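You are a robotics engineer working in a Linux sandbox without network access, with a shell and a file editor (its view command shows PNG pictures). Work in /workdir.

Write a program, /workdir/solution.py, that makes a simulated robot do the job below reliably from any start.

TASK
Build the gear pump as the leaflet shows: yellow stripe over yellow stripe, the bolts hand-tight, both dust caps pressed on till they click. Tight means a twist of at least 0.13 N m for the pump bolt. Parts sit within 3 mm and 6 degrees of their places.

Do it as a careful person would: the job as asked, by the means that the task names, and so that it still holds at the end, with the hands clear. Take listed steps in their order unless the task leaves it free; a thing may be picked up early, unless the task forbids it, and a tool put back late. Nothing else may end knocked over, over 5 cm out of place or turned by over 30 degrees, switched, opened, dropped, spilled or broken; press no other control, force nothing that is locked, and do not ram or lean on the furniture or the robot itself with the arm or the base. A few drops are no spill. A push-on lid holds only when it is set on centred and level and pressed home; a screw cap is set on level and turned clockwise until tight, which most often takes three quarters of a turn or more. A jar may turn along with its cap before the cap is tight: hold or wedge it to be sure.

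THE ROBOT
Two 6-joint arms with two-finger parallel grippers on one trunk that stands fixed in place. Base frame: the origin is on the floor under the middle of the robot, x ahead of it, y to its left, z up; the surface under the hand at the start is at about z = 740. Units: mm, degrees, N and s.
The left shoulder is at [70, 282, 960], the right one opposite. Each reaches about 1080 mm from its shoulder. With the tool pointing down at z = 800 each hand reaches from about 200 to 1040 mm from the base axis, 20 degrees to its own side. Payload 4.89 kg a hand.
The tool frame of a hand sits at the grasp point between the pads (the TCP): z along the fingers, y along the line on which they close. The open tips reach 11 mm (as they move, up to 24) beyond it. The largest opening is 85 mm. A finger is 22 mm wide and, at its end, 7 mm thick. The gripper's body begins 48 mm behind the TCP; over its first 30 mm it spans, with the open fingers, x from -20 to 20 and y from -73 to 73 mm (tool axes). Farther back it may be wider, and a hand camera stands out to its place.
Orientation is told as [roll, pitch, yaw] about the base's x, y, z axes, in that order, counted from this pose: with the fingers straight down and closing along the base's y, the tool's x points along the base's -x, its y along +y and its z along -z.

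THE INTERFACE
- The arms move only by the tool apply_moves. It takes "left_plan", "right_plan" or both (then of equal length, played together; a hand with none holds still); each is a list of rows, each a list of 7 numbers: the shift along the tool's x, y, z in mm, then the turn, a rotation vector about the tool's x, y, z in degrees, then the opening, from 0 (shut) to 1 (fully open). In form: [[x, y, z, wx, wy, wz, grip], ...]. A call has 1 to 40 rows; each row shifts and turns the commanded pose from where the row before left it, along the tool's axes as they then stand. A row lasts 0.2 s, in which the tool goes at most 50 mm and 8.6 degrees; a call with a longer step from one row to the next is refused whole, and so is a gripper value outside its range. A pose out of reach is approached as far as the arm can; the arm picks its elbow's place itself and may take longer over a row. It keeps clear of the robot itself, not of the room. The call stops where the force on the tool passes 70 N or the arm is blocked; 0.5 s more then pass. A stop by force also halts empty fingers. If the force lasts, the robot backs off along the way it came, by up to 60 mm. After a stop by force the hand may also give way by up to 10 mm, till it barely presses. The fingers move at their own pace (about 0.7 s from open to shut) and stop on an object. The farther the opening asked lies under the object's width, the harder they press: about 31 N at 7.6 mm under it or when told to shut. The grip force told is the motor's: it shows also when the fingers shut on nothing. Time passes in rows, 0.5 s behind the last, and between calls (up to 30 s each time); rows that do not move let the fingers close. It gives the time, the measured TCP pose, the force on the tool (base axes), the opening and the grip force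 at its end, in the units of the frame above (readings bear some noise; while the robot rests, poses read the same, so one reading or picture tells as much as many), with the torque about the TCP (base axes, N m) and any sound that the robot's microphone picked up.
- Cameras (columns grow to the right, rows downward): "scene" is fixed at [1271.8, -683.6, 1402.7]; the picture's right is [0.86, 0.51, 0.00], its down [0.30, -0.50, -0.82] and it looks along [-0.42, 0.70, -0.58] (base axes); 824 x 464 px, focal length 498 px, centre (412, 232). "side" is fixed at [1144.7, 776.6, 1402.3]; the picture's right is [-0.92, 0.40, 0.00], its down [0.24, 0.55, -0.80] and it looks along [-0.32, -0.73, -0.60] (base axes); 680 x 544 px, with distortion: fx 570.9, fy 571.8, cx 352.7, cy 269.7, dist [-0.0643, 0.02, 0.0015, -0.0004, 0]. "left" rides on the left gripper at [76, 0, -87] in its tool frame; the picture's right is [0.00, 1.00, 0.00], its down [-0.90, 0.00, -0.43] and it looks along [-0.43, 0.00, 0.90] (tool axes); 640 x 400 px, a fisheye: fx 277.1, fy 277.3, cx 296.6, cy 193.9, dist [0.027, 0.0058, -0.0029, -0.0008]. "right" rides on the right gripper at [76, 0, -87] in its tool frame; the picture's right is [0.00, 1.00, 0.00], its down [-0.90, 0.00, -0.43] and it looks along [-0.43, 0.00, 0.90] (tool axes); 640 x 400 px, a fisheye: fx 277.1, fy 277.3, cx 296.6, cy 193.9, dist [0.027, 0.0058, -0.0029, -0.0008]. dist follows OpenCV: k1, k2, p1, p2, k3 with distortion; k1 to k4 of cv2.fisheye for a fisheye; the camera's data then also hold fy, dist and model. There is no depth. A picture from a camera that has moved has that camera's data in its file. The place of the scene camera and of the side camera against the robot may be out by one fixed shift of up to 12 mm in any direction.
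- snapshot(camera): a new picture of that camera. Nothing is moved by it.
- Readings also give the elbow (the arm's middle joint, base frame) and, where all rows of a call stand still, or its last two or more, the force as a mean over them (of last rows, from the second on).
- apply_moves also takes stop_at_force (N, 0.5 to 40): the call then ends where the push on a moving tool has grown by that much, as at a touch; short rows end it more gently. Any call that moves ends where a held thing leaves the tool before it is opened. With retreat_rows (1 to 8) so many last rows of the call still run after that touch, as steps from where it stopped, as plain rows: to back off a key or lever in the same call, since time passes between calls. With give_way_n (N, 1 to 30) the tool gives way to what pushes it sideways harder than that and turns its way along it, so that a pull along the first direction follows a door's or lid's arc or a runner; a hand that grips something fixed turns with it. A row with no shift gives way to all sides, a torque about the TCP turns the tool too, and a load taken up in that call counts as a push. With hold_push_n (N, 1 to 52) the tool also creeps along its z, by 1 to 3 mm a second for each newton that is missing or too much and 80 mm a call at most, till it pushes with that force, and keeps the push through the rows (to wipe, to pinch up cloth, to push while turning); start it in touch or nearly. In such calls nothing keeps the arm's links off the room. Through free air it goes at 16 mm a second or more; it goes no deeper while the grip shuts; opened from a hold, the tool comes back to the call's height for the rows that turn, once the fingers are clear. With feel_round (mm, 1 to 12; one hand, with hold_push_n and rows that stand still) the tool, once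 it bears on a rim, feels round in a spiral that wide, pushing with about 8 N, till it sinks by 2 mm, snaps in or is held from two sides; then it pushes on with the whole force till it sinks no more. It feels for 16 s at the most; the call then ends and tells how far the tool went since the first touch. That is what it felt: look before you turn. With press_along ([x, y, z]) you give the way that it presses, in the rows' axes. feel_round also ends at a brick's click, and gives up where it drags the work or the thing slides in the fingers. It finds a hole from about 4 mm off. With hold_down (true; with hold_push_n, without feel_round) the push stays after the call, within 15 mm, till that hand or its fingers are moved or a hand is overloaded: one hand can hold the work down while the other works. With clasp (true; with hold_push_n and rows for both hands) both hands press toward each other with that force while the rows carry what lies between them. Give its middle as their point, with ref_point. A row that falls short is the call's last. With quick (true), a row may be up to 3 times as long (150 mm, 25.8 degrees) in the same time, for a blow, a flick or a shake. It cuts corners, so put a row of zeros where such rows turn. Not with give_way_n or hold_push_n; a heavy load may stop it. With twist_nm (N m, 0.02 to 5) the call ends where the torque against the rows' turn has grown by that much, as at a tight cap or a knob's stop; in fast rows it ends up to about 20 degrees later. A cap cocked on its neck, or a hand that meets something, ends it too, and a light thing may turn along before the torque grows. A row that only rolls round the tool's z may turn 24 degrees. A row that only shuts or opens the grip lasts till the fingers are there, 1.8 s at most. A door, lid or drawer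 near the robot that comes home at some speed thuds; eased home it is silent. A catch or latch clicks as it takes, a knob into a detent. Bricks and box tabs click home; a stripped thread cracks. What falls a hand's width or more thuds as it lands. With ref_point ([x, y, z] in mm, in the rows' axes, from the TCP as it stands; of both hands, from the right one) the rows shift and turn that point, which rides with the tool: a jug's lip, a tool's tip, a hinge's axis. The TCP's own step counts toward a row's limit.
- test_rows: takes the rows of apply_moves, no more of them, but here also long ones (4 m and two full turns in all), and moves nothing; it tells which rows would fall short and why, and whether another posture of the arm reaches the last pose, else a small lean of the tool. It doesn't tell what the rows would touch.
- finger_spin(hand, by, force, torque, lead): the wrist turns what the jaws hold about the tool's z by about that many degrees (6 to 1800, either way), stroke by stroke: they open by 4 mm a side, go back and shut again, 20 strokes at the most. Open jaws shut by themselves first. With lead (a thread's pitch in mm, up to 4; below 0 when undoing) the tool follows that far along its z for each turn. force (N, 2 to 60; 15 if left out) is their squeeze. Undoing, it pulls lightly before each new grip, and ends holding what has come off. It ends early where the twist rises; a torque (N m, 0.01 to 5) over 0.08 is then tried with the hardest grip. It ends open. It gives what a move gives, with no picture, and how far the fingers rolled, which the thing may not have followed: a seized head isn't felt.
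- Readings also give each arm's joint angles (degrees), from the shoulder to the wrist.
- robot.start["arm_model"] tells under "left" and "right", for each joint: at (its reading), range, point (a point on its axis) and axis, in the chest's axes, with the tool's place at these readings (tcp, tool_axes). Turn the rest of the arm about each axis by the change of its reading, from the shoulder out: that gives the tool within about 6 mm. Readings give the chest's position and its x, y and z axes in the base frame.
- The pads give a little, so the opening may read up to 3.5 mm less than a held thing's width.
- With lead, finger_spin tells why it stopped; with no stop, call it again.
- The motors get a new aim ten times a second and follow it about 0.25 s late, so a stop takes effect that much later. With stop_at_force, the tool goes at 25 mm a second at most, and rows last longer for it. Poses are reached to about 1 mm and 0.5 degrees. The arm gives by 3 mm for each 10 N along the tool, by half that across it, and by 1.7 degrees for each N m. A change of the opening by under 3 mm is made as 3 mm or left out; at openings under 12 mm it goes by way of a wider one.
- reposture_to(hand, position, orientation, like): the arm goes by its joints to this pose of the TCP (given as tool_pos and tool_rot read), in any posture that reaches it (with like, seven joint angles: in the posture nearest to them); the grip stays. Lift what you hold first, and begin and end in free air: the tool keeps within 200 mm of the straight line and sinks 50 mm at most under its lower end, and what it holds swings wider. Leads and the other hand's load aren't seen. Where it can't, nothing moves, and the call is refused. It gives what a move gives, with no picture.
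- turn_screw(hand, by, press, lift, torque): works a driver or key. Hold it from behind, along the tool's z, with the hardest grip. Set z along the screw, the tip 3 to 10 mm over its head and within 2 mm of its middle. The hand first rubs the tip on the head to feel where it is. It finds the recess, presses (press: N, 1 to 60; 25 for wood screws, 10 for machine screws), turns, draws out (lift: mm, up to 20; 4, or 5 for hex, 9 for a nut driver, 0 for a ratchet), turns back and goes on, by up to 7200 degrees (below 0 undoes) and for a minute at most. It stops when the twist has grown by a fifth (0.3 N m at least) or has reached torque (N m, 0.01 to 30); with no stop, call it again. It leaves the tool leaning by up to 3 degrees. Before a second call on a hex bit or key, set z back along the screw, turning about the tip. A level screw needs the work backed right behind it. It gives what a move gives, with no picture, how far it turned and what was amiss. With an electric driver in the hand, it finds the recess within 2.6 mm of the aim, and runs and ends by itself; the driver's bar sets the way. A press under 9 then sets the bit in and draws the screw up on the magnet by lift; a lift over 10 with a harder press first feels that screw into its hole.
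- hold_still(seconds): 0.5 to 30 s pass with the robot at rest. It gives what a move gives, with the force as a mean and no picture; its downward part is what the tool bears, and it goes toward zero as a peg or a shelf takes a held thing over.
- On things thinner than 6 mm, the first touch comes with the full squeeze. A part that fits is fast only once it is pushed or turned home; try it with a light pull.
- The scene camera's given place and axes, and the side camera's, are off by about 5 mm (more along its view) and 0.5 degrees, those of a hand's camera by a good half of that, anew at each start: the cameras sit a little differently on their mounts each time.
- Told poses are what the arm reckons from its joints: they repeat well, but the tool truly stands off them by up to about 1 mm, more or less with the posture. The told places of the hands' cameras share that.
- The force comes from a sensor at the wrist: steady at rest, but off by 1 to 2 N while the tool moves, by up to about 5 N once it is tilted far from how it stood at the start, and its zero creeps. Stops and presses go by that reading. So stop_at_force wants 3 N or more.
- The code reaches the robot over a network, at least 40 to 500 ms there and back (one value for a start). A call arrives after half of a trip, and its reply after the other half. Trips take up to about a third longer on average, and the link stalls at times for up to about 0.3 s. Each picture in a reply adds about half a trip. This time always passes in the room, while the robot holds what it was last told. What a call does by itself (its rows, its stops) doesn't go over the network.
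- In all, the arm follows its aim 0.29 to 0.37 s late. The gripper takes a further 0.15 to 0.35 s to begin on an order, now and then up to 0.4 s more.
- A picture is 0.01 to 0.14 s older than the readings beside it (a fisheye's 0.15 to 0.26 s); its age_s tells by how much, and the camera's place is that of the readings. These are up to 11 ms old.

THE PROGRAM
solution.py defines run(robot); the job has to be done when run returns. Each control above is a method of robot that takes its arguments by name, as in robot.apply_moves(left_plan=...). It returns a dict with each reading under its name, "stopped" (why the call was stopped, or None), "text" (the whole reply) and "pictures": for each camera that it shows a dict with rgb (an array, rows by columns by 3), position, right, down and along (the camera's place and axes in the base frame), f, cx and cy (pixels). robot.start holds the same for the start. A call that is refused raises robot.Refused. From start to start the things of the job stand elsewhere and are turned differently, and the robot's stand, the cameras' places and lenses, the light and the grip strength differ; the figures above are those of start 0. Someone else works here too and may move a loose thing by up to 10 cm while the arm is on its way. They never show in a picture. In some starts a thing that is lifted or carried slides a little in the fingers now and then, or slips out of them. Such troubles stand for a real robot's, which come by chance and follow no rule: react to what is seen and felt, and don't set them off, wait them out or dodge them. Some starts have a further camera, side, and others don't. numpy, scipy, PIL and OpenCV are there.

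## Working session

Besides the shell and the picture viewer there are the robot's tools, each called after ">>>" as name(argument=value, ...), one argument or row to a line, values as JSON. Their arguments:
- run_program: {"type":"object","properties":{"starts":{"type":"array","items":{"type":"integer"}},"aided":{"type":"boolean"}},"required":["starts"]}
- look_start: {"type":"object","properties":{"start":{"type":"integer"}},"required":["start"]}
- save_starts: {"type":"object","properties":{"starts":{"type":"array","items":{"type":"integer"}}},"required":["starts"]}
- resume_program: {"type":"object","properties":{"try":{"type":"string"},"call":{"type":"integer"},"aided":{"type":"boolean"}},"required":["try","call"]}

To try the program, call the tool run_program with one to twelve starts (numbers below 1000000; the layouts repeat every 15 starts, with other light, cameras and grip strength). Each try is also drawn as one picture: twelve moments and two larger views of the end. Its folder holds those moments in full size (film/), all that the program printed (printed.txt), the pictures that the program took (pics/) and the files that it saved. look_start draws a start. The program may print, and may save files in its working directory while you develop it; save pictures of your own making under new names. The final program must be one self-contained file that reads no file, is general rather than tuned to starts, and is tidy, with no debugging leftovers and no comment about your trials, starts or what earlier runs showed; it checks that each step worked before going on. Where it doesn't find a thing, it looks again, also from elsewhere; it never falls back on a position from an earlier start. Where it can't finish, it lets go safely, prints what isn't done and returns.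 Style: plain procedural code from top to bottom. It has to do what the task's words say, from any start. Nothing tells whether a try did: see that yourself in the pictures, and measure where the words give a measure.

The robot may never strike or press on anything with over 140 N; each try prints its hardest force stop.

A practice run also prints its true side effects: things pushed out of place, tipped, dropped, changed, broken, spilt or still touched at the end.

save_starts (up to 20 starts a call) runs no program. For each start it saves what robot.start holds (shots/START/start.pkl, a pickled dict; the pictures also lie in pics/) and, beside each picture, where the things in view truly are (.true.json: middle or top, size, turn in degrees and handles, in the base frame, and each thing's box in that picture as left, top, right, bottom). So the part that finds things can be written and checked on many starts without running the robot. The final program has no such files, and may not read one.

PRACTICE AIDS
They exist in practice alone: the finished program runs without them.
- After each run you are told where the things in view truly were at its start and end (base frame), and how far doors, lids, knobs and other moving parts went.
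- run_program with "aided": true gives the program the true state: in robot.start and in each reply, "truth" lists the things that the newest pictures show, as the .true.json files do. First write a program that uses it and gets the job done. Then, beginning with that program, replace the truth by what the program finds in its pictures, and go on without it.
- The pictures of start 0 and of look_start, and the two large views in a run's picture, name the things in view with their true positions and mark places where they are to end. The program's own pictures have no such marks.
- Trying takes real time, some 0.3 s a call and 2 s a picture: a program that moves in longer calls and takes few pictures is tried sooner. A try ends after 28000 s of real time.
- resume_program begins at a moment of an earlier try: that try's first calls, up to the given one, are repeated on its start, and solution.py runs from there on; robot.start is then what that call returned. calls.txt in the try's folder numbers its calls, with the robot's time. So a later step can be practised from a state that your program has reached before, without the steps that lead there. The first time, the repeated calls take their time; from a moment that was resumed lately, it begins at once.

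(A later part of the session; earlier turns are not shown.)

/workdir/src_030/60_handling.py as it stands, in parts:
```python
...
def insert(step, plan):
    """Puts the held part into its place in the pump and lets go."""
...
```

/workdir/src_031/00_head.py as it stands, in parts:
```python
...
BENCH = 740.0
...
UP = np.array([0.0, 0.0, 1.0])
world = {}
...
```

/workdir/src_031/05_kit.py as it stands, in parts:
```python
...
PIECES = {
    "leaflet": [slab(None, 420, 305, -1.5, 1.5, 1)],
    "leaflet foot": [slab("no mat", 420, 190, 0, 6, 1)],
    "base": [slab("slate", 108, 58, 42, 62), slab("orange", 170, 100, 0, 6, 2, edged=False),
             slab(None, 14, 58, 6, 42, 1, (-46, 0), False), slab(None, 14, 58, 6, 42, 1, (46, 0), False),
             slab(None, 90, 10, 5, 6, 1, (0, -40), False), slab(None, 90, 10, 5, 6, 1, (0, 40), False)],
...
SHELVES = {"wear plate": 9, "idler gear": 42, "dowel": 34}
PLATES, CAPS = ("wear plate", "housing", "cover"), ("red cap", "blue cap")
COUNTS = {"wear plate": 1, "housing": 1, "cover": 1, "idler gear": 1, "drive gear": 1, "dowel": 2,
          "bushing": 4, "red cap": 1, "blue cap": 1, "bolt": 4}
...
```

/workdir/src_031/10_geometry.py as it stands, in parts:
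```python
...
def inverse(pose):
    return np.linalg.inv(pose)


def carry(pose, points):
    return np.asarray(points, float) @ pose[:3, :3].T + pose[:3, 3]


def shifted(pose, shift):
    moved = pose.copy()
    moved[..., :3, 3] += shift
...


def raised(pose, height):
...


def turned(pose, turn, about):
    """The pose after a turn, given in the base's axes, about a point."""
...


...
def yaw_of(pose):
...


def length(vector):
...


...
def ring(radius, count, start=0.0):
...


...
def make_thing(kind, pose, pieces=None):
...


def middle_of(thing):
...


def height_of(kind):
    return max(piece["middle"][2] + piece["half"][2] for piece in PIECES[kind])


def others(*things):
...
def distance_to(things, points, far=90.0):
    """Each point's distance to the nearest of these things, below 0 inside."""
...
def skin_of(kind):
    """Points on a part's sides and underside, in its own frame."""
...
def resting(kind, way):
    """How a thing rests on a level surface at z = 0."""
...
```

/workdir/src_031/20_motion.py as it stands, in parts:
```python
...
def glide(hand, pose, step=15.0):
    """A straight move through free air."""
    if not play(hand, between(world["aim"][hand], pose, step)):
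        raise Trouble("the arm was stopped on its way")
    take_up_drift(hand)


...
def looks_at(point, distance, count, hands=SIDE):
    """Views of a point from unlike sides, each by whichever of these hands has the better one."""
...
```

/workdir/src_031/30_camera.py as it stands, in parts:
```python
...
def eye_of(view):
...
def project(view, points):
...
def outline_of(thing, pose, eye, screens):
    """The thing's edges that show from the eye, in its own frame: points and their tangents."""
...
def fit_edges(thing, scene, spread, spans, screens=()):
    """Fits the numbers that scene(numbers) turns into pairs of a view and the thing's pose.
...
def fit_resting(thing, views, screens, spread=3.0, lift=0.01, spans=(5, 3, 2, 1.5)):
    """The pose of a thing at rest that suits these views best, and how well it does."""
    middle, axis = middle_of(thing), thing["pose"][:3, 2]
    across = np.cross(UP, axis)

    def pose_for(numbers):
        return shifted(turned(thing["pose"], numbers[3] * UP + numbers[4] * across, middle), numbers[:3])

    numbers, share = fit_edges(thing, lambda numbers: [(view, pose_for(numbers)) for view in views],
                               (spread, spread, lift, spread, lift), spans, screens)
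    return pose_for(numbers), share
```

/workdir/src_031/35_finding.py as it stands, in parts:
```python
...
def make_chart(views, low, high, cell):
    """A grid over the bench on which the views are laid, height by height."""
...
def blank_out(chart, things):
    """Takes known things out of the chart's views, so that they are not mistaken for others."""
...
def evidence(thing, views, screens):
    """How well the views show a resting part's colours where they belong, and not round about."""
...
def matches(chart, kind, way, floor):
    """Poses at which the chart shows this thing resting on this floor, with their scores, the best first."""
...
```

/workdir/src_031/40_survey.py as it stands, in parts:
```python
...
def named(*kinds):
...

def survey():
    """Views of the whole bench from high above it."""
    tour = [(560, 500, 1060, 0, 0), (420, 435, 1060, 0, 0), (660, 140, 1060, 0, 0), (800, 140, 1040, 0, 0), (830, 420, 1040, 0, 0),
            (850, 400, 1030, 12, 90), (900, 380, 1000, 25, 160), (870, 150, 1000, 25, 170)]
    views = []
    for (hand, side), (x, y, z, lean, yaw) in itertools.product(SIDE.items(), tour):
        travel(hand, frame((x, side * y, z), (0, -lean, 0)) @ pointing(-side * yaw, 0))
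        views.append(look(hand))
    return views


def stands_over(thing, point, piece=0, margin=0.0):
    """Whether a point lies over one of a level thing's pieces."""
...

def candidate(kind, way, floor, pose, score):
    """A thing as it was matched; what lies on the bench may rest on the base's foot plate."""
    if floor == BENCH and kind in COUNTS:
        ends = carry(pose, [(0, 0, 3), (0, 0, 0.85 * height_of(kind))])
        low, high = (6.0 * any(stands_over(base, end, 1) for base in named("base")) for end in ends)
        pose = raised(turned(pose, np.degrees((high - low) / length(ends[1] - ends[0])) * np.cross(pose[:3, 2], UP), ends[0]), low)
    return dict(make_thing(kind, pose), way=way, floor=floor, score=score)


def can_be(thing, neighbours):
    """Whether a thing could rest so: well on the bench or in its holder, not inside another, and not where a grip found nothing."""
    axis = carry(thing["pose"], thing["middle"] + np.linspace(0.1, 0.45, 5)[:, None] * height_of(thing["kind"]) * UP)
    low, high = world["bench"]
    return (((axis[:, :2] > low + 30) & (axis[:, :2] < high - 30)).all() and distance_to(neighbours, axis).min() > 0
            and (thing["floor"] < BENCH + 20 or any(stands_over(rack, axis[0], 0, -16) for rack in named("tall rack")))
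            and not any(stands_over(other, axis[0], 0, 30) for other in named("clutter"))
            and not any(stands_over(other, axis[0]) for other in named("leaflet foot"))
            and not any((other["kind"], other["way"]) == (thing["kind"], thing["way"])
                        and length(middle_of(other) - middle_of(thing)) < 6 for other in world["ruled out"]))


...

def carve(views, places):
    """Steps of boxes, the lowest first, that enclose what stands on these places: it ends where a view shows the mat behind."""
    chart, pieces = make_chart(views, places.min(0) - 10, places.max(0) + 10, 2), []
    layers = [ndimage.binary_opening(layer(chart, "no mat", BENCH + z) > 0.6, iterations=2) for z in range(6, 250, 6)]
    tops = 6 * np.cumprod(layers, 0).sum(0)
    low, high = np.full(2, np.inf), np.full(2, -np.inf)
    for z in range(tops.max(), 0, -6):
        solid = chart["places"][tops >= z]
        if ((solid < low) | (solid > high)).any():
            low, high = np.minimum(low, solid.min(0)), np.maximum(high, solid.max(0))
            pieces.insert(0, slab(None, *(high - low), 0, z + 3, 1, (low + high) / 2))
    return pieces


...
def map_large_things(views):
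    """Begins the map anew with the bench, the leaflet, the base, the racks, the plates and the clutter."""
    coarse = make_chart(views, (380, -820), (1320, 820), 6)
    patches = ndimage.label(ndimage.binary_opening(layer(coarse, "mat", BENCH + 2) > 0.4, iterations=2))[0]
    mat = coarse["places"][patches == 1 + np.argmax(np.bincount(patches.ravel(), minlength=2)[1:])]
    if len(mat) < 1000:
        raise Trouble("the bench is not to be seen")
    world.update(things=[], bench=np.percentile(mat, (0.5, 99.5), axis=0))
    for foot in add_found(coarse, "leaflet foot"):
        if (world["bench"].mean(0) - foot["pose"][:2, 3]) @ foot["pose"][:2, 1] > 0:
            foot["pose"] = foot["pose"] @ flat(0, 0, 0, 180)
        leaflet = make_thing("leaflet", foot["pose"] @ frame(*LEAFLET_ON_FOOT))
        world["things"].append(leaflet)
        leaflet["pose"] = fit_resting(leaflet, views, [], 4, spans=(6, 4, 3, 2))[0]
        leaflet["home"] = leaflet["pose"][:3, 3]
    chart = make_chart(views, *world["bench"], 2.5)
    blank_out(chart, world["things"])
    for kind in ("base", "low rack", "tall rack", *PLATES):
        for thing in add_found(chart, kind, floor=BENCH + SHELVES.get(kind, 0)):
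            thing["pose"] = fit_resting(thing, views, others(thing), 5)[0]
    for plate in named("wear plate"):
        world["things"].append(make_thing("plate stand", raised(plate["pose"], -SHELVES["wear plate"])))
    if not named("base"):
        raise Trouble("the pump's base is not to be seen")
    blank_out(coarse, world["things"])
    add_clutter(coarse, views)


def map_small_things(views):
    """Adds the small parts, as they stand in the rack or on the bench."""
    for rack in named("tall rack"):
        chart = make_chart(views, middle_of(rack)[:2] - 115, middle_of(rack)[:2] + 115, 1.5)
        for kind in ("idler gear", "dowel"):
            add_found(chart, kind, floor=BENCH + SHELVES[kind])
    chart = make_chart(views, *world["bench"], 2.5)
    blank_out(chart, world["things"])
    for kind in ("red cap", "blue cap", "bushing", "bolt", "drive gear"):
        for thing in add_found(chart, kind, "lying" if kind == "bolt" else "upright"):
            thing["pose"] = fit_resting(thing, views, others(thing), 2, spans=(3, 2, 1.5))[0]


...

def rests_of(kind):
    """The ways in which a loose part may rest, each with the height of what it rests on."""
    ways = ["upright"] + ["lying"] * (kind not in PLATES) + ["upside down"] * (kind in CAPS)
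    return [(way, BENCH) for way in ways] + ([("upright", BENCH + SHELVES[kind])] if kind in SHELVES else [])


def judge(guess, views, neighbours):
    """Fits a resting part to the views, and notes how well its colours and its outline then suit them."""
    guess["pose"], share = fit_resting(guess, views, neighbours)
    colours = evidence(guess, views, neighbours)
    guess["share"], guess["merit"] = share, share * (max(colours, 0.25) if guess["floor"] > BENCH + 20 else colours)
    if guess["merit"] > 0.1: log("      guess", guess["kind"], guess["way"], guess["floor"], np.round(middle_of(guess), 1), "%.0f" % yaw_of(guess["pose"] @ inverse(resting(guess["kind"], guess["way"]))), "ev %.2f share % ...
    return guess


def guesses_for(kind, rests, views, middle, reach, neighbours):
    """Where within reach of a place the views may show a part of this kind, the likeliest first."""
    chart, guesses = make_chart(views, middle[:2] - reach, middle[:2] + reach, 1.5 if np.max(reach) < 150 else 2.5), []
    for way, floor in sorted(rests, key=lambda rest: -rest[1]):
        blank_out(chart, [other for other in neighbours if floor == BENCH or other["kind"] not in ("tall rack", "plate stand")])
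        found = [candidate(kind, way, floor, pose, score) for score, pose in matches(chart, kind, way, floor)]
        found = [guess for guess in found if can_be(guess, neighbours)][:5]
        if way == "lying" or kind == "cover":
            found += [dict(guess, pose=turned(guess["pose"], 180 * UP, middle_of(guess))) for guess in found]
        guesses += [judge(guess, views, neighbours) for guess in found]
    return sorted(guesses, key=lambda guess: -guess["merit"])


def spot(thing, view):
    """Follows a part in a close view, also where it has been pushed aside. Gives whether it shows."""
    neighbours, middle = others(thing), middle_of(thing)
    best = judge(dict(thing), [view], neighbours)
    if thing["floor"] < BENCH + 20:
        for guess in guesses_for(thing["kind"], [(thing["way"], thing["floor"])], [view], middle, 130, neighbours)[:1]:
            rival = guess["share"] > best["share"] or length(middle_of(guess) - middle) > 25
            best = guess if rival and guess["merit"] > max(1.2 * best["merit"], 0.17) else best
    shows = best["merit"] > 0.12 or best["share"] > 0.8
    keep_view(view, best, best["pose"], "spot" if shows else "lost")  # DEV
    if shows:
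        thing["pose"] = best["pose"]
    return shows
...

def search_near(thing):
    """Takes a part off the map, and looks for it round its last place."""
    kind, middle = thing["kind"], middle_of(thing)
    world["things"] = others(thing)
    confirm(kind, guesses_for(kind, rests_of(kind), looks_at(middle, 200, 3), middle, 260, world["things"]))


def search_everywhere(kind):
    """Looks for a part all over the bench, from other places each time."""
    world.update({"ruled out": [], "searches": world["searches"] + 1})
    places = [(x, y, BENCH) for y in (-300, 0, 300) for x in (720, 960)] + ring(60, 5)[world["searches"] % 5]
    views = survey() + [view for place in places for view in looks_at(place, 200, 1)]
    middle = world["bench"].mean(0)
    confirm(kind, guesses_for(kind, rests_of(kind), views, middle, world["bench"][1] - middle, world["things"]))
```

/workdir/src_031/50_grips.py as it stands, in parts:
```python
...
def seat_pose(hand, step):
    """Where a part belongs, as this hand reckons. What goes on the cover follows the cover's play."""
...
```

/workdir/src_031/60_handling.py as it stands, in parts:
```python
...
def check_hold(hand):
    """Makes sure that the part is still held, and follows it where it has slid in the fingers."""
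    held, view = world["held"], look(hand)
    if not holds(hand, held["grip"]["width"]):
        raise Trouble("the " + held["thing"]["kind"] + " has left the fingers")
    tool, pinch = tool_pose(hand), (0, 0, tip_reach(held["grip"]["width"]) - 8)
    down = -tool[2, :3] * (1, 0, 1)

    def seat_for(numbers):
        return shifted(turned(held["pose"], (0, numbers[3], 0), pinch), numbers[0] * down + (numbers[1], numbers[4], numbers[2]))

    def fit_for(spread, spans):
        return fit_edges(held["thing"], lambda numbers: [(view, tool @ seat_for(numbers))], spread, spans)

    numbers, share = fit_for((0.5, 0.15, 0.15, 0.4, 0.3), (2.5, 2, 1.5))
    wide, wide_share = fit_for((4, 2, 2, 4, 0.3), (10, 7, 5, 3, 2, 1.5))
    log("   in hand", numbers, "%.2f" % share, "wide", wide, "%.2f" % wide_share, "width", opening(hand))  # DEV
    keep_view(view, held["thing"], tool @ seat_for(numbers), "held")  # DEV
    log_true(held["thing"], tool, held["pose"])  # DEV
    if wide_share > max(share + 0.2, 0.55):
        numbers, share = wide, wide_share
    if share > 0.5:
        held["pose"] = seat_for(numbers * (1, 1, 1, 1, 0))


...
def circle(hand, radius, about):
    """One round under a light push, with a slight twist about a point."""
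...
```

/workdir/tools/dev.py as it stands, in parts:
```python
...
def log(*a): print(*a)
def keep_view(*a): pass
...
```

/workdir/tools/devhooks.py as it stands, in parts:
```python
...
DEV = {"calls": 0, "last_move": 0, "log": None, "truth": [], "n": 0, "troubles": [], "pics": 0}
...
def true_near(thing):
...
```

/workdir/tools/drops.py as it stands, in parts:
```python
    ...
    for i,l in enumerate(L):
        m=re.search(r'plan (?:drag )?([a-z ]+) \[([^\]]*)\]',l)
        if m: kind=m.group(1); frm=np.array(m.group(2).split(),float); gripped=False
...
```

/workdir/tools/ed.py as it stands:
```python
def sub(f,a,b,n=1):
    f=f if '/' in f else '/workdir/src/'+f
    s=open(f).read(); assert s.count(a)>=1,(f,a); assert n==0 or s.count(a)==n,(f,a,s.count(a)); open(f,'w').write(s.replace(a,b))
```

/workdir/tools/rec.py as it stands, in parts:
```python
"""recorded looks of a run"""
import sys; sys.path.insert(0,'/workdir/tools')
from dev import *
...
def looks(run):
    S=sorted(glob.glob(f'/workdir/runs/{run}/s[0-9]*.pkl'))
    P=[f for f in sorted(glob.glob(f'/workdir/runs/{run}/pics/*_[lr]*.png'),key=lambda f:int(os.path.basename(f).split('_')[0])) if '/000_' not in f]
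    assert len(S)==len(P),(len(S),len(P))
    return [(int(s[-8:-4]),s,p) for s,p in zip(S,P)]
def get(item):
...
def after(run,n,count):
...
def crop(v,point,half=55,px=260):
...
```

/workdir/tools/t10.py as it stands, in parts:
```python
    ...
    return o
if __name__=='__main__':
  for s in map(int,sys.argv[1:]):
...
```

View /workdir/view/a.png

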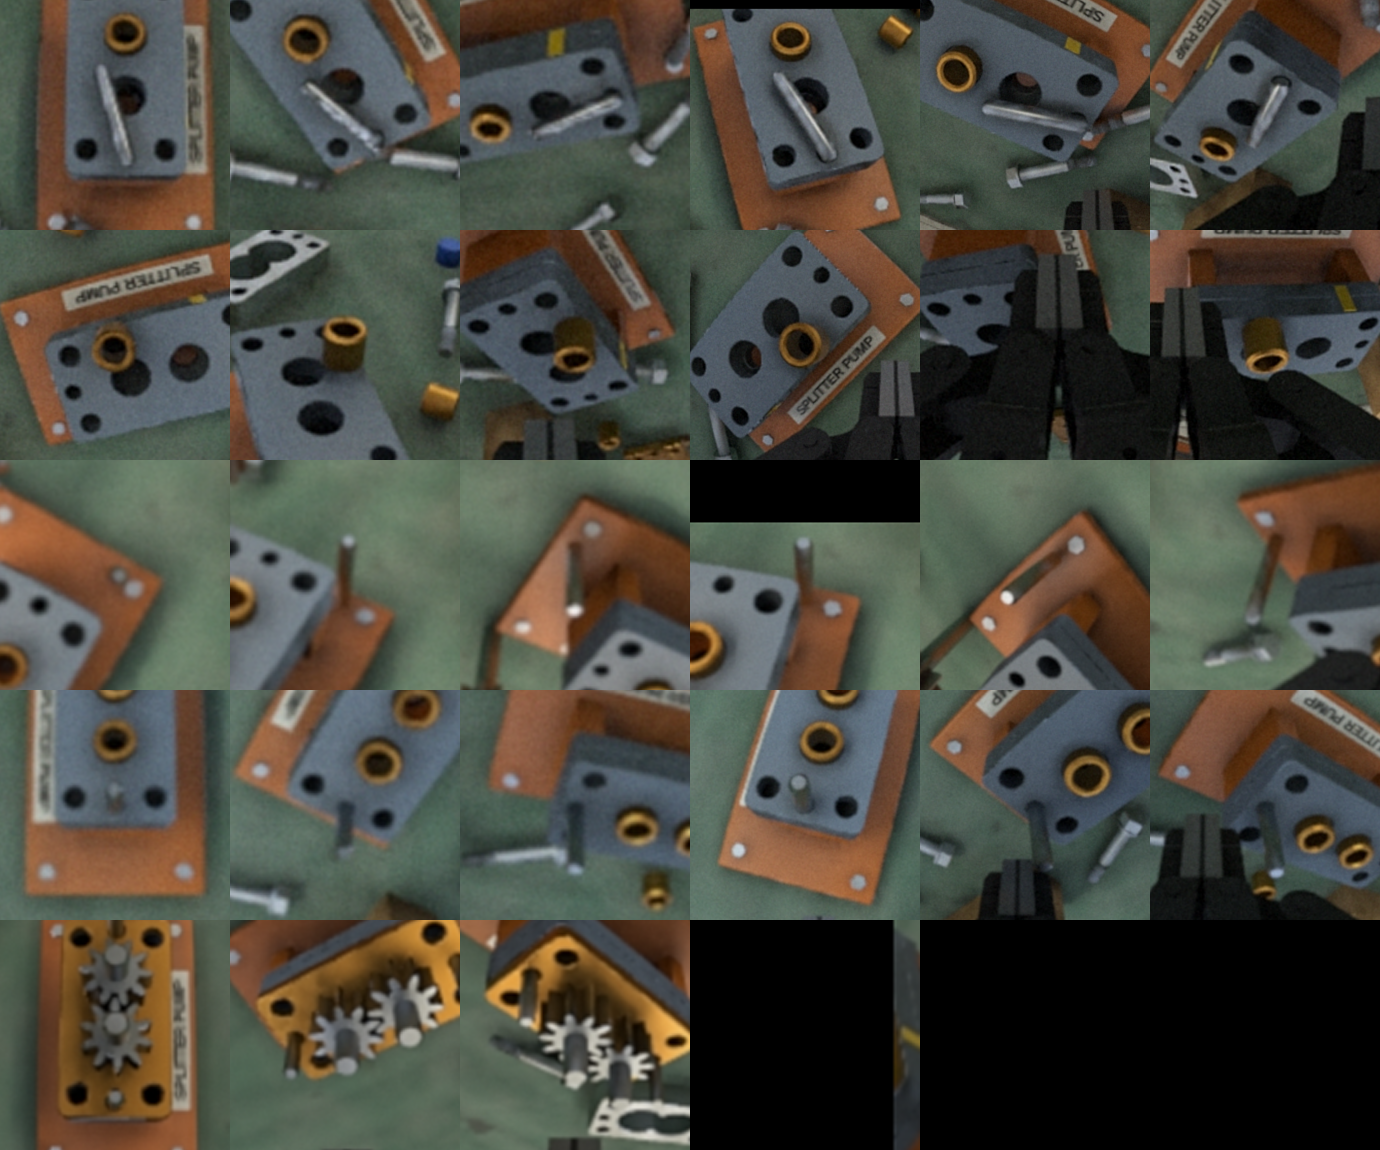

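```bash
cd /workdir && cat > /tmp/e.py <<'E'
import sys; sys.path.insert(0,'/workdir/tools')
from ed import sub
sub('10_geometry.py','''def height_of(kind):''','''def top_of(thing):
    """The height of the upper face of a level thing's first piece."""
    body = thing["pieces"][0]
    return carry(thing["pose"], body["middle"])[2] + body["half"][2]


def height_of(kind):''')
sub('30_camera.py','''    middle, axis = middle_of(thing), thing["pose"][:3, 2]
    across = np.cross(UP, axis)

    def pose_for(numbers):
        return shifted(turned(thing["pose"], numbers[3] * UP + numbers[4] * across, middle), numbers[:3])

    numbers, share = fit_edges(thing, lambda numbers: [(view, pose_for(numbers)) for view in views],
                               (spread, spread, lift, spread, lift), spans, screens)''','''    def pose_for(numbers):
        return shifted(turned(thing["pose"], numbers[3:], middle_of(thing)), numbers[:3])

    numbers, share = fit_edges(thing, lambda numbers: [(view, pose_for(numbers)) for view in views],
                               (spread, spread, lift, lift, lift, spread), spans, screens)''')
sub('30_camera.py','''    """The pose of a thing at rest that suits these views best, and how well it does."""
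''','''    """The pose of a thing at rest that suits these views best, and how well it does. Lift frees its height and lean."""

''')
f='40_survey.py'
s=open('/workdir/src/'+f).read()
a=s.index('def candidate('); b=s.index('def carve(')
s=s[:a]+'''def make_rest(way="upright", floor=BENCH, on=None):
    """A way to rest at some height: on the bench, on another thing, or sunk into a hole of that."""
    return {"way": way, "floor": floor, "on": on, "sunk": top_of(on) - floor if on else 0.0}


def candidate(kind, rest, pose, score):
    """A thing as it was matched; what lies on the bench may rest on the base's foot plate."""
    if rest["floor"] == BENCH and kind in COUNTS:
        ends = carry(pose, [(0, 0, 3), (0, 0, 0.85 * height_of(kind))])
        low, high = (6.0 * any(stands_over(base, end, 1) for base in named("base")) for end in ends)
        pose = raised(turned(pose, np.degrees((high - low) / length(ends[1] - ends[0])) * np.cross(pose[:3, 2], UP), ends[0]), low)
    return dict(make_thing(kind, pose), score=score, **rest)


def ruled_out(thing):
    return any((other["kind"], other["way"]) == (thing["kind"], thing["way"]) and length(middle_of(other) - middle_of(thing)) < 6
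               for other in world["ruled out"])


def can_be(thing, neighbours):
    """Whether a thing could rest so: well on its support, not inside another, and not where the fingers found nothing."""
    axis = carry(thing["pose"], thing["middle"] + np.linspace(0.1, 0.45, 5)[:, None] * height_of(thing["kind"]) * UP)
    low, high = world["bench"]
    return (((axis[:, :2] > low + 30) & (axis[:, :2] < high - 30)).all() and distance_to(neighbours, axis).min() > 0
            and (not thing["on"] or stands_over(thing["on"], middle_of(thing), 0, -16 if thing["sunk"] else 2))
            and not any(stands_over(other, axis[0], 0, 30) for other in named("clutter"))
            and not any(stands_over(other, axis[0]) for other in named("leaflet foot")) and not ruled_out(thing))


def add_found(chart, kind, rest):
    """Adds the best matches to the map, till the kit's count is reached, and takes them out of the chart."""
    found = []
    for score, pose in matches(chart, kind, rest["way"], rest["floor"]):
        thing = candidate(kind, rest, pose, score)
        if len(named(kind)) < COUNTS.get(kind, 1) and can_be(thing, world["things"]):
            world["things"].append(thing)
            found.append(thing)
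    blank_out(chart, found)
    return found


'''+s[b:]
a=s.index('def rests_of('); b=s.index('def search_near(')
s=s[:a]+'''def rests_of(kind):
    """All the ways in which a loose part may rest."""
    ways = ["upright"] + ["lying"] * (kind not in PLATES) + ["upside down"] * (kind in CAPS)
    rests = [make_rest(way) for way in ways]
    rests += [make_rest(way, top_of(on), on) for on in named("base", "tall rack", "low rack", "plate stand", *PLATES) for way in ways]
    return rests + [make_rest("upright", BENCH + SHELVES[kind], rack) for rack in named("tall rack") if kind in SHELVES and kind not in PLATES]


def judge(guess, views, neighbours, **freedom):
    """Fits a resting part to the views, and notes how well its colours and its outline then suit them."""
    pose, share = fit_resting(guess, views, neighbours, **freedom)
    colours = evidence(dict(guess, pose=pose), views, neighbours)
    if guess["sunk"] and PIECES[guess["kind"]][0]["colour"] == "grey":
        colours = max(colours, 0.25)
    if share * colours > 0.1: log("      guess", guess["kind"], guess["way"], guess["floor"], np.round(carry(pose, guess["middle"]), 1), "%.0f" % yaw_of(pose @ inverse(resting(guess["kind"], guess["way"]))), "ev %.2f share %.2f" % (colours, share))  # DEV
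    return dict(guess, pose=pose, share=share, merit=share * colours)


def let_lean(guess, views, neighbours):
    """The guess itself or, where that suits the views clearly better, the same part leaning on something."""
    skin, best, fixed = skin_of(guess["kind"]), guess, [other for other in neighbours if other["kind"] not in COUNTS or other["fitted"]]
    turns = np.outer((0, 11, -11), np.cross(UP, guess["pose"][:3, 2])) if guess["way"] == "lying" else [0 * UP, *ring(11, 4, yaw_of(guess["pose"]))]
    for turn in turns if guess["way"] == "lying" or guess["kind"] in PLATES and not guess["fitted"] else []:
        pose = turned(guess["pose"], turn, middle_of(guess))
        pose = raised(pose, guess["floor"] - carry(pose, skin)[:, 2].min())
        leaning = judge(dict(guess, pose=pose), views, neighbours, lift=3.0, spans=(8, 5, 3, 2, 1.5))
        points = carry(leaning["pose"], skin)
        sound = min(points[:, 2].min() - BENCH, distance_to(fixed, points).min()) > -2.5
        if sound and leaning["share"] > guess["share"] + 0.08 and leaning["merit"] > best["merit"]:
            best = leaning
    return best


def seated_guesses(kind):
    """A part of this kind in each seat of the pump that is due for one and empty."""
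    steps = itertools.takewhile(lambda step: step[0] == kind, world["steps"])
    return [dict(make_thing(kind, seat_pose(world["busy"], step)), way="upright", floor=BENCH + step[1][2], on=None,
                 sunk=step[2] - step[1][2], score=0.0, fitted=step) for step in steps if not fitted_part(step)]


def guesses_for(kind, rests, views, middle, reach, neighbours):
    """Where within reach of a place the views may show a part of this kind, the likeliest first."""
    guesses = []
    for (floor, _), alike in itertools.groupby(rests, lambda rest: (rest["floor"], id(rest["on"]))):
        alike, low, high = list(alike), middle[:2] - reach, middle[:2] + reach
        if alike[0]["on"]:
            corners = carry(alike[0]["on"]["pose"], alike[0]["on"]["corners"])[:, :2]
            low, high = np.maximum(low, corners.min(0) - 40), np.minimum(high, corners.max(0) + 40)
        if (high - low).min() < 50:
            continue
        chart = make_chart(views, low, high, 1.5 if (high - low).max() < 300 else 2.5)
        blank_out(chart, [other for other in neighbours if top_of(other) > floor + alike[0]["sunk"] + 1])
        for rest in alike:
            found = [candidate(kind, rest, pose, score) for score, pose in matches(chart, kind, rest["way"], floor)]
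            found = [guess for guess in found if can_be(guess, neighbours)][:2 if rest["on"] else 5]
            if rest["way"] == "lying" or kind == "cover":
                found += [dict(guess, pose=turned(guess["pose"], 180 * UP, middle_of(guess))) for guess in found]
            guesses += [judge(guess, views, neighbours) for guess in found]
    return sorted(guesses, key=lambda guess: -guess["merit"])


def all_guesses(kind, views, middle, reach):
    """The same for every way to rest, in the pump too."""
    seated = [judge(guess, views, world["things"], spread=0.7) for guess in seated_guesses(kind)
              if (abs(middle_of(guess) - middle)[:2] < reach).all() and not ruled_out(guess)]
    return seated + guesses_for(kind, rests_of(kind), views, middle, reach, world["things"])


def spot(thing, view):
    """Follows a part in a close view, also where it has been pushed aside. Gives whether it shows."""
    neighbours, middle = others(thing), middle_of(thing)
    best = judge(thing, [view], neighbours)
    if not thing["on"]:
        for guess in guesses_for(thing["kind"], [make_rest(thing["way"], thing["floor"])], [view], middle, 130, neighbours)[:1]:
            rival = guess["share"] > best["share"] or length(middle_of(guess) - middle) > 25
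            best = guess if rival and guess["merit"] > max(1.2 * best["merit"], 0.17) else best
    shows = best["merit"] > 0.12 or best["share"] > 0.8
    keep_view(view, best, best["pose"], "spot" if shows else "lost")  # DEV
    if shows:
        thing["pose"] = best["pose"]
    return shows


def best_guess(kind, views, place):
    guesses = sorted(all_guesses(kind, views, place, 70), key=lambda guess: -guess["merit"] - 0.3 * guess["score"])
    return max((let_lean(guess, views, world["things"]) for guess in guesses[:5]), key=lambda guess: guess["merit"], default=None)


def confirm(kind, guesses):
    """Looks at the likeliest places from three sides each, and adds the first part that is there to the map."""
    places = []
    for guess in sorted(guesses, key=lambda guess: -guess["merit"] - 0.3 * guess["score"]):
        place = middle_of(guess)
        if len(places) < 3 and all(length(place - other) > 30 for other in places):
            places.append(place)
            views = looks_at(place, 90, 3)
            best = best_guess(kind, views, place)
            for i, view in enumerate(views if best else []): keep_view(view, best, best["pose"], "found%d" % i)  # DEV
            if best: log("   found", best["kind"], best["way"], best["floor"], middle_of(best), "axis", best["pose"][:3, 2], "merit %.2f share %.2f" % (best["merit"], best["share"]), bool(best["fitted"]), true_near(best))  # DEV
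            if best and best["merit"] > 0.16:
                world["things"].append(dict(best, confirmed=True))
                return


'''+s[b:]
s=s.replace('confirm(kind, guesses_for(kind, rests_of(kind), looks_at(middle, 200, 3), middle, 260, world["things"]))','confirm(kind, all_guesses(kind, looks_at(middle, 200, 3), middle, 260))')
s=s.replace('confirm(kind, guesses_for(kind, rests_of(kind), views, middle, world["bench"][1] - middle, world["things"]))','confirm(kind, all_guesses(kind, views, middle, world["bench"][1] - middle))')
s=s.replace('add_found(coarse, "leaflet foot")','add_found(coarse, "leaflet foot", make_rest())')
s=s.replace('add_found(chart, kind, floor=BENCH + SHELVES.get(kind, 0))','add_found(chart, kind, make_rest(floor=BENCH + SHELVES.get(kind, 0)))')
s=s.replace('add_found(chart, kind, floor=BENCH + SHELVES[kind])','add_found(chart, kind, make_rest("upright", BENCH + SHELVES[kind], rack))')
s=s.replace('add_found(chart, kind, "lying" if kind == "bolt" else "upright")','add_found(chart, kind, make_rest("lying" if kind == "bolt" else "upright"))')
s=s.replace('''def survey():''','''def fitted_part(step):
    return next((thing for thing in world["things"] if thing["fitted"] == step), None)


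def survey():''')
open('/workdir/src/'+f,'w').write(s)
E
python /tmp/e.py && cat > tools/t40.py <<'E'
"""replays the recorded searches after drops with the present finder"""
import sys; sys.path.insert(0,'/workdir/tools')
from rec import *
import dev
dev.log=lambda *a:None
def upgrade():
    for t in world['things']:
        if 'floor' in t and 'on' not in t:
            rack=named('tall rack')[0] if t['floor']>BENCH+20 else None
            t.update(on=rack,sunk=top_of(rack)-t['floor'] if rack else 0.0)
def events(run):
    L=[l for l in open(f'/workdir/runs/{run}/log.txt') if 'guess' not in l]; kind=None; out=[]
    for l in L:
        m=re.search(r'plan (?:drag )?([a-z ]+) \[([^\]]*)\]',l)
        if m: kind=m.group(1)
        if 'TROUBLE' in l and ('stopped on its way' in l and ('fit>travel' in l or 'set_down>travel' in l) or 'left the fingers' in l): out.append((int(l.split()[0]),kind))
    return out
def tru(views,kind,p):
    T=[t for v in views for t in v['truth'] if t['name']==kind]
    return min(T,key=lambda t:length(np.array(t['centre'])-p)) if T else None
def aim_of(v,d): return carry(v['tool'],(0,0,d))
def desc(g,views):
    t=tru(views,g['kind'],middle_of(g)); e=middle_of(g)-t['centre'] if t else np.full(3,99.)
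    tilt=np.degrees(np.arccos(np.clip(g['pose'][2,2],-1,1)))
    return '%s%s f%d m%.2f s%.2f e%s t%.0f/%s'%(g['way'][:3],'*' if g['fitted'] else '',g['floor']-740,g['merit'],g['share'],e.round(1) if length(e)<30 else 'FALSE',tilt,t and t['tilt'])
if __name__=='__main__':
  for run in sorted(os.path.basename(d) for a in sys.argv[1:] for d in glob.glob('/workdir/runs/'+a+'*')):
    for n,kind in events(run):
        if os.environ.get('K') and kind not in os.environ['K']: continue
        vs=after(run,n,6); upgrade(); t0=time.time()
        if len(vs)<6: continue
        mid=aim_of(vs[0],200); G=sorted(all_guesses(kind,vs[:3],mid,260),key=lambda g:-g['merit']-0.3*g['score']); places=[]
        for g in G:
            if len(places)<3 and all(length(middle_of(g)-middle_of(o))>30 for o in places): places.append(g)
        t1=time.time(); close=length(aim_of(vs[3],90)-aim_of(vs[4],90))<5
        b=best_guess(kind,vs[3:],aim_of(vs[3],90)) if close else None
        print(run[-2:],n,kind,'|',' | '.join(re.sub(r' s\S+ e\[.*?\] t\S+',' ok',re.sub(r' s\S+ eFALSE.*',' X',desc(g,vs))) for g in places),'=>',b and desc(b,vs),'%.0f+%.0fs'%(t1-t0,time.time()-t1),flush=True)
E
(python tools/t40.py 031_start4 031_start50 031_start52 > /tmp/o1 2>&1 & python tools/t40.py 031_start5[3-9] 030_ > /tmp/o2 2>&1; wait); cat /tmp/o1 /tmp/o2 | sed -E 's/ +/ /g; s/\[ /[/g'
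```

```text
45 120 bushing | lyi f17 m0.11 X | lyi f60 m0.07 X | upr f17 m0.00 X => lyi f0 m0.05 s0.55 eFALSE t82/0 2+2s
45 193 bushing | lyi f0 m0.20 ok | lyi f17 m0.14 X | lyi f60 m0.08 X => lyi f0 m0.31 s0.71 e[0.1 0. -0. ] t90/90 2+1s
45 272 dowel | lyi f0 m0.34 ok | upr f45 m0.19 X | lyi f61 m0.12 X => lyi f0 m0.30 s0.59 e[0.1 1.7 -0. ] t90/90 2+1s
45 424 drive gear | upr* f14 m0.29 ok | upr f0 m0.04 X | upr f45 m0.04 X => None 3+0s
47 134 bushing | lyi f0 m0.46 ok | lyi f17 m0.11 X | lyi f17 m0.08 X => lyi f0 m0.40 s0.71 e[-0.8 -0.9 -0. ] t90/90 2+1s
47 213 dowel | lyi f0 m0.31 ok | upr f61 m0.10 X | lyi f61 m0.13 X => lyi f0 m0.27 s0.59 e[-0.4 -1.2 -0. ] t90/90 1+1s
47 268 dowel | upr* f50 m0.35 ok | upr f61 m0.11 ok | upr f21 m0.09 X => upr* f50 m0.18 s0.70 e[0.3 0. -0.1] t0/0 1+1s
47 518 wear plate | upr f61 m0.62 ok | upr f61 m0.12 X => None 1+0s
48 170 bushing | upr f0 m0.30 ok | lyi f17 m0.18 X | lyi f60 m0.07 X => upr f0 m0.54 s0.83 e[-0. -0.3 -0. ] t0/0 1+1s
48 227 bushing | upr f0 m0.30 ok | lyi f17 m0.14 X | lyi f60 m0.08 X => upr f0 m0.34 s0.88 e[0.4 0.8 -0. ] t0/0 2+1s
48 284 dowel | upr* f50 m0.26 ok | lyi f62 m0.14 X | lyi f21 m0.15 X => upr* f50 m0.39 s0.97 e[0.4 -0.2 0.1] t0/0 2+1s
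48 578 wear plate | upr f0 m0.69 ok | upr f8 m0.03 X | upr* f62 m0.00 X => upr f0 m0.51 s0.95 e[0.4 0.3 0. ] t0/0 1+3s
48 662 idler gear | lyi f0 m0.10 X | lyi f60 m0.08 X | lyi f21 m0.05 X => lyi f0 m0.10 s0.64 eFALSE t90/90 2+2s
48 824 drive gear | upr f0 m0.36 ok | lyi f0 m0.13 X | upr* f14 m0.09 X => upr f0 m0.20 s0.58 e[-0.3 -2.6 -8. ] t0/0 4+3s
48 855 drive gear | lyi f0 m0.36 ok | lyi f0 m0.15 X | upr f0 m0.04 X => lyi f0 m0.35 s0.72 e[0.4 -0.5 -0.1] t90/90 4+2s
49 120 bushing | lyi f0 m0.45 ok | lyi f16 m0.07 X | lyi f16 m0.04 X => lyi f0 m0.19 s0.43 e[0. 0.2 0. ] t90/90 1+1s
49 209 bushing | upr f0 m0.30 ok | lyi f0 m0.21 X | lyi f16 m0.05 X => upr f0 m0.40 s0.75 e[-1.2 0.1 -0. ] t0/180 1+1s
49 264 dowel | lyi f0 m0.21 ok | lyi f22 m0.19 X | upr f22 m0.18 X => upr f0 m0.16 s0.39 e[-0.7 -7.2 19. ] t0/90 2+1s
49 321 dowel | lyi f0 m0.35 ok | upr f22 m0.17 X | lyi f61 m0.09 ok => lyi f0 m0.33 s0.60 e[-0.6 -0.6 -0. ] t90/90 1+1s
49 362 dowel | lyi f27 m0.20 X | upr f45 m0.10 X | lyi f22 m0.09 X => upr f0 m0.12 s0.34 eFALSE t0/0 1+1s
49 577 wear plate | upr f0 m0.82 ok | upr f0 m0.05 X | upr* f62 m0.00 X => upr f0 m0.83 s0.97 e[0.1 0.2 -0. ] t0/0 1+3s
49 633 idler gear | lyi f0 m0.48 ok | upr* f52 m0.07 X | lyi f22 m0.02 X => lyi f0 m0.35 s0.68 e[-1. 0.6 -0. ] t90/90 1+1s
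49 704 drive gear | lyi f0 m0.23 ok | lyi f0 m0.12 X | upr f0 m0.04 X => lyi f0 m0.33 s0.63 e[-0.9 0.9 -0.2] t77/78 3+2s
50 151 bushing | lyi f0 m0.45 ok | lyi f0 m0.03 X | lyi f0 m0.04 X => lyi f0 m0.50 s0.75 e[0.2 -0.1 -0.9] t90/90 2+2s
50 182 bushing | upr f0 m0.47 ok | lyi f17 m0.16 X | lyi f17 m0.12 X => upr f0 m0.48 s0.76 e[-0.5 -0.4 -0. ] t0/0 2+2s
50 216 bushing | upr f61 m0.38 ok | lyi f0 m0.05 X | lyi f0 m0.05 X => upr f61 m0.54 s0.83 e[0.6 -0.9 -0.4] t0/0 1+1s
50 290 dowel | lyi f61 m0.19 ok | lyi f22 m0.15 X | lyi f22 m0.12 X => lyi f61 m0.13 s0.50 e[0.1 24. -0.4] t90/90 1+1s
50 447 dowel | lyi f0 m0.39 X | upr f0 m0.16 ok | lyi f0 m0.18 ok => lyi f0 m0.36 s0.60 eFALSE t90/90 2+1s
50 613 dowel | lyi f0 m0.26 ok | lyi f61 m0.25 ok | upr f0 m0.13 X => lyi f0 m0.36 s0.70 e[-0.5 -0.4 -0. ] t90/90 1+1s
50 865 wear plate | upr f0 m0.76 ok | upr f0 m0.07 X | upr f0 m0.07 X => upr f0 m0.78 s0.97 e[-0.2 -0. -0. ] t0/0 1+3s
50 968 idler gear | lyi f0 m0.46 ok | lyi f0 m0.04 X | lyi f0 m0.04 X => lyi f0 m0.34 s0.66 e[0.9 -0.2 -1.5] t91/90 2+2s
50 1075 bushing | upr f0 m0.43 ok | lyi f0 m0.11 X | lyi f0 m0.08 X => upr f0 m0.43 s0.72 e[-0.5 0.2 -0. ] t0/0 1+0s
50 1206 bushing | upr f0 m0.50 ok | lyi f0 m0.18 ok | lyi f0 m0.04 X => upr f0 m0.57 s0.90 e[0.8 0.3 -0. ] t0/180 1+2s
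50 1266 cover | upr f0 m0.50 ok | upr f0 m0.04 X | upr* f92 m0.00 X => upr f0 m0.46 s0.78 e[0.4 0.8 -0. ] t0/0 2+4s
50 1298 cover | upr f0 m0.47 ok | upr f0 m0.05 X | upr* f92 m0.01 X => upr f0 m0.43 s0.82 e[0.1 0.3 0. ] t0/0 2+5s
52 121 bushing | upr f0 m0.32 ok | lyi f60 m0.02 X | lyi f0 m0.01 X => upr f0 m0.41 s0.78 e[0.9 -0.1 -0. ] t0/0 1+1s
52 176 bushing | lyi f60 m0.20 X | lyi f17 m0.15 X | upr f60 m0.03 X => lyi f0 m0.02 s0.27 eFALSE t90/0 2+2s
52 249 dowel | lyi f61 m0.11 X | lyi f22 m0.13 X | upr f61 m0.06 X => upr f61 m0.12 s0.33 eFALSE t0/0 2+1s
52 313 dowel | lyi f0 m0.42 ok | lyi f61 m0.12 ok | lyi f22 m0.09 X => lyi f0 m0.24 s0.54 e[0.2 -0.5 0. ] t90/90 1+1s
52 389 wear plate | upr f0 m0.13 ok | upr* f62 m0.01 X => upr f0 m0.06 s0.21 e[14.7 -18.9 -11. ] t0/159 1+3s
53 332 bushing | upr f0 m0.49 ok | lyi f16 m0.19 X | upr f60 m0.00 X => upr f0 m0.57 s0.87 e[-1. 0.4 -0. ] t0/0 1+1s
53 410 dowel | upr f0 m0.40 ok | lyi f60 m0.13 X | lyi f21 m0.13 X => upr f0 m0.31 s0.83 e[-1.4 0.1 -0. ] t0/0 1+1s
53 442 dowel | upr f0 m0.34 ok | lyi f60 m0.08 X | upr f60 m0.08 X => upr f0 m0.34 s0.85 e[-0.5 0.7 -0. ] t0/0 1+1s
53 476 dowel | lyi f60 m0.42 ok | lyi f60 m0.14 X | upr f60 m0.10 X => lyi f60 m0.32 s0.65 e[-1.4 0.3 0. ] t90/90 2+1s
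54 121 bushing | lyi f0 m0.38 ok | lyi f17 m0.23 X | lyi f60 m0.16 X => lyi f0 m0.50 s0.72 e[0.2 0.4 -0. ] t90/90 2+1s
54 175 bushing | upr f0 m0.35 ok | lyi f17 m0.17 X | lyi f0 m0.10 X => upr f0 m0.46 s0.87 e[0.8 0.4 -0. ] t0/0 2+1s
54 233 dowel | lyi f0 m0.34 ok | lyi f62 m0.08 X | lyi f22 m0.07 X => lyi f0 m0.38 s0.77 e[-0. -0.5 -0. ] t90/90 1+1s
54 375 drive gear | lyi f0 m0.09 ok | lyi f28 m0.08 X | lyi f0 m0.04 ok => None 4+0s
55 145 bushing | upr f0 m0.39 ok | lyi f17 m0.11 X | lyi f0 m0.04 X => upr f0 m0.48 s0.84 e[-1. 0.1 -0. ] t0/0 1+1s
55 200 dowel | lyi f0 m0.36 ok | upr f45 m0.33 X | lyi f61 m0.12 X => lyi f0 m0.39 s0.70 e[-0.7 0.4 -0. ] t90/90 2+1s
55 255 dowel | lyi f0 m0.35 ok | upr f61 m0.08 X | lyi f61 m0.09 X => lyi f0 m0.37 s0.66 e[-0.1 -0.1 -0. ] t90/90 1+1s
55 356 drive gear | upr f0 m0.41 ok | upr* f14 m0.10 X | lyi f0 m0.02 X => upr f0 m0.38 s0.83 e[-0.3 -0.9 0. ] t0/0 3+2s
55 440 bushing | upr f0 m0.37 ok | lyi f0 m0.06 X | lyi f0 m0.02 X => upr f0 m0.50 s0.87 e[-0.7 -0.2 -0. ] t0/0 1+1s
55 496 bushing | lyi f0 m0.35 ok | lyi f0 m0.07 X | lyi f0 m0.06 X => lyi f0 m0.34 s0.59 e[0.1 -0.7 0. ] t90/90 1+1s
55 573 cover | upr f91 m0.37 ok => None 2+0s
57 120 bushing | upr f0 m0.44 ok | lyi f17 m0.08 X | upr f17 m0.05 X => upr f0 m0.44 s0.89 e[0.8 -0.1 0. ] t0/0 1+1s
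57 175 bushing | upr f0 m0.43 ok | lyi f17 m0.05 X | lyi f17 m0.05 X => upr f0 m0.52 s0.87 e[-0.2 0.5 0. ] t0/0 2+2s
57 231 dowel | lyi f0 m0.34 ok | lyi f61 m0.12 X | upr f0 m0.14 X => lyi f0 m0.29 s0.62 e[0.8 -0.3 -0. ] t90/90 2+1s
57 287 dowel | lyi f0 m0.42 ok | lyi f61 m0.10 ok | upr f61 m0.06 ok => lyi f0 m0.32 s0.68 e[1.8 0.4 -0. ] t90/90 2+1s
57 461 wear plate | upr f0 m0.30 ok | upr f0 m0.06 X | upr* f62 m0.00 X => upr f0 m0.72 s0.98 e[0.7 -0.2 1. ] t10/10 1+3s
57 596 drive gear | lyi f0 m0.21 ok | lyi f0 m0.08 X | upr f0 m0.04 X => lyi f0 m0.26 s0.62 e[0.3 0.6 0.6] t78/78 3+2s
58 147 bushing | lyi f0 m0.25 ok | lyi f17 m0.19 X | lyi f17 m0.12 X => lyi f0 m0.43 s0.71 e[-1.5 0.4 0. ] t90/90 2+1s
58 203 bushing | lyi f0 m0.35 ok | lyi f17 m0.13 X | lyi f0 m0.08 X => lyi f0 m0.43 s0.67 e[-0.7 -0.2 0. ] t90/90 1+1s
58 259 dowel | lyi f0 m0.32 ok | lyi f61 m0.15 X | lyi f21 m0.13 X => lyi f0 m0.27 s0.64 e[-0.3 -0. -1.7] t90/90 2+1s
58 343 dowel | lyi f0 m0.37 ok | upr f21 m0.19 X | lyi f21 m0.17 X => lyi f0 m0.33 s0.65 e[-0.7 -0.8 -0. ] t90/90 2+1s
58 399 wear plate | upr f0 m0.25 ok | upr f8 m0.04 X | upr f0 m0.02 X => upr f0 m0.76 s0.95 e[-0.8 -0.6 -0.7] t17/17 1+3s
59 202 bushing | upr f0 m0.34 ok | lyi f17 m0.12 X | lyi f17 m0.08 X => upr f0 m0.37 s0.91 e[-0.1 -1.8 -0. ] t0/0 1+1s
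59 257 bushing | lyi f62 m0.27 ok | lyi f17 m0.15 X | lyi f17 m0.12 X => lyi f0 m0.03 s0.28 eFALSE t90/0 1+1s
59 352 dowel | lyi f0 m0.40 ok | lyi f62 m0.09 ok | lyi f62 m0.08 X => lyi f0 m0.30 s0.60 e[-0.5 -2.4 -0. ] t90/90 1+1s
59 485 wear plate | upr f0 m0.54 ok | upr* f62 m0.02 X => upr f0 m0.59 s0.99 e[0.2 -0.9 -0. ] t0/0 1+3s
59 600 wear plate | upr f0 m0.47 ok | upr f0 m0.04 X | upr* f62 m0.01 X => upr f0 m0.53 s0.94 e[0.3 -1.4 0. ] t5/5 1+3s
```

```bash
cd /workdir && cat > /tmp/a.py <<'E'
import sys; sys.path.insert(0,'/workdir/tools')
from t40 import *
rows=[]
for run,n,kind,p in (('031_start49',264,'dowel',(850,83,752)),('031_start50',290,'dowel',(845,126,806)),('031_start52',249,'dowel',(836,-174,773)),('031_start52',176,'bushing',(863,-234,750)),('031_start48',662,'idler gear',(985,429,758))):
    vs=after(run,n,6); upgrade(); p=np.array(p,float); print(run,aim_of(vs[0],200),aim_of(vs[3],90))
    G=sorted(all_guesses(kind,vs[3:],p,70),key=lambda g:-g['merit']-0.3*g['score'])
    for g in G[:5]: print('   ',desc(g,vs),'%.2f'%g['score'])
    row=[]
    for v in vs:
        im,M=crop(v,p,55,230)
        if G:
          for q in project(v,carry(G[0]['pose'],outline_of(G[0],G[0]['pose'],eye_of(v),[])[0]))@M[:,:2].T+M[:,2]: cv2.circle(im,(int(q[0]),int(q[1])),1,(255,0,255),-1)
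        row.append(im)
    rows.append(np.hstack(row))
cv2.imwrite('/workdir/view/a.png',np.vstack(rows[:4]))
E
python /tmp/a.py
```

```text
031_start49 [866.    65.25 799.05] [850.19  82.39 747.27]
    upr f0 m0.17 s0.41 e[-0.6 -7.1 19. ] t0/90 0.41
    upr f0 m0.15 s0.39 e[-16.   -9.5  19. ] t0/90 0.43
    upr f0 m0.05 s0.23 eFALSE t0/90 0.51
    upr f0 m0.08 s0.24 e[12.  -5.8 19. ] t0/90 0.40
    upr f0 m0.09 s0.36 e[ 16.5 -16.   19. ] t0/90 0.33
031_start50 [839.2  146.49 798.69] [872.8  175.43 770.67]
    upr f61 m0.13 s0.33 eFALSE t0/90 0.42
    upr f61 m0.11 s0.43 e[-6.1 19.  20.6] t0/90 0.37
    lyi f61 m0.08 s0.42 eFALSE t90/90 0.37
    lyi f61 m0.07 s0.34 eFALSE t90/90 0.37
    lyi f61 m0.06 s0.29 eFALSE t90/90 0.39
031_start52 [ 854.11 -155.49  799.2 ] [798.92 -64.11 765.5 ]
    upr f0 m0.37 s0.80 e[ 1.3 -0.9 -2. ] t0/0 0.28
    upr f61 m0.07 s0.36 eFALSE t0/0 0.41
    lyi f61 m0.07 s0.25 eFALSE t90/0 0.34
    lyi f61 m0.06 s0.21 eFALSE t90/0 0.34
    lyi f61 m0.05 s0.24 eFALSE t90/0 0.37
031_start52 [ 828.74 -112.1   750.64] [817.13 -45.17 755.87]
    lyi f0 m0.03 s0.27 eFALSE t90/0 0.17
    lyi f0 m0.03 s0.24 eFALSE t90/0 0.17
    upr f0 m0.01 s0.22 eFALSE t0/0 0.13
031_start48 [860.2  115.48 812.94] [1057.57  133.79  757.69]
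    upr f0 m0.00 s0.04 eFALSE t0/90 0.10
```

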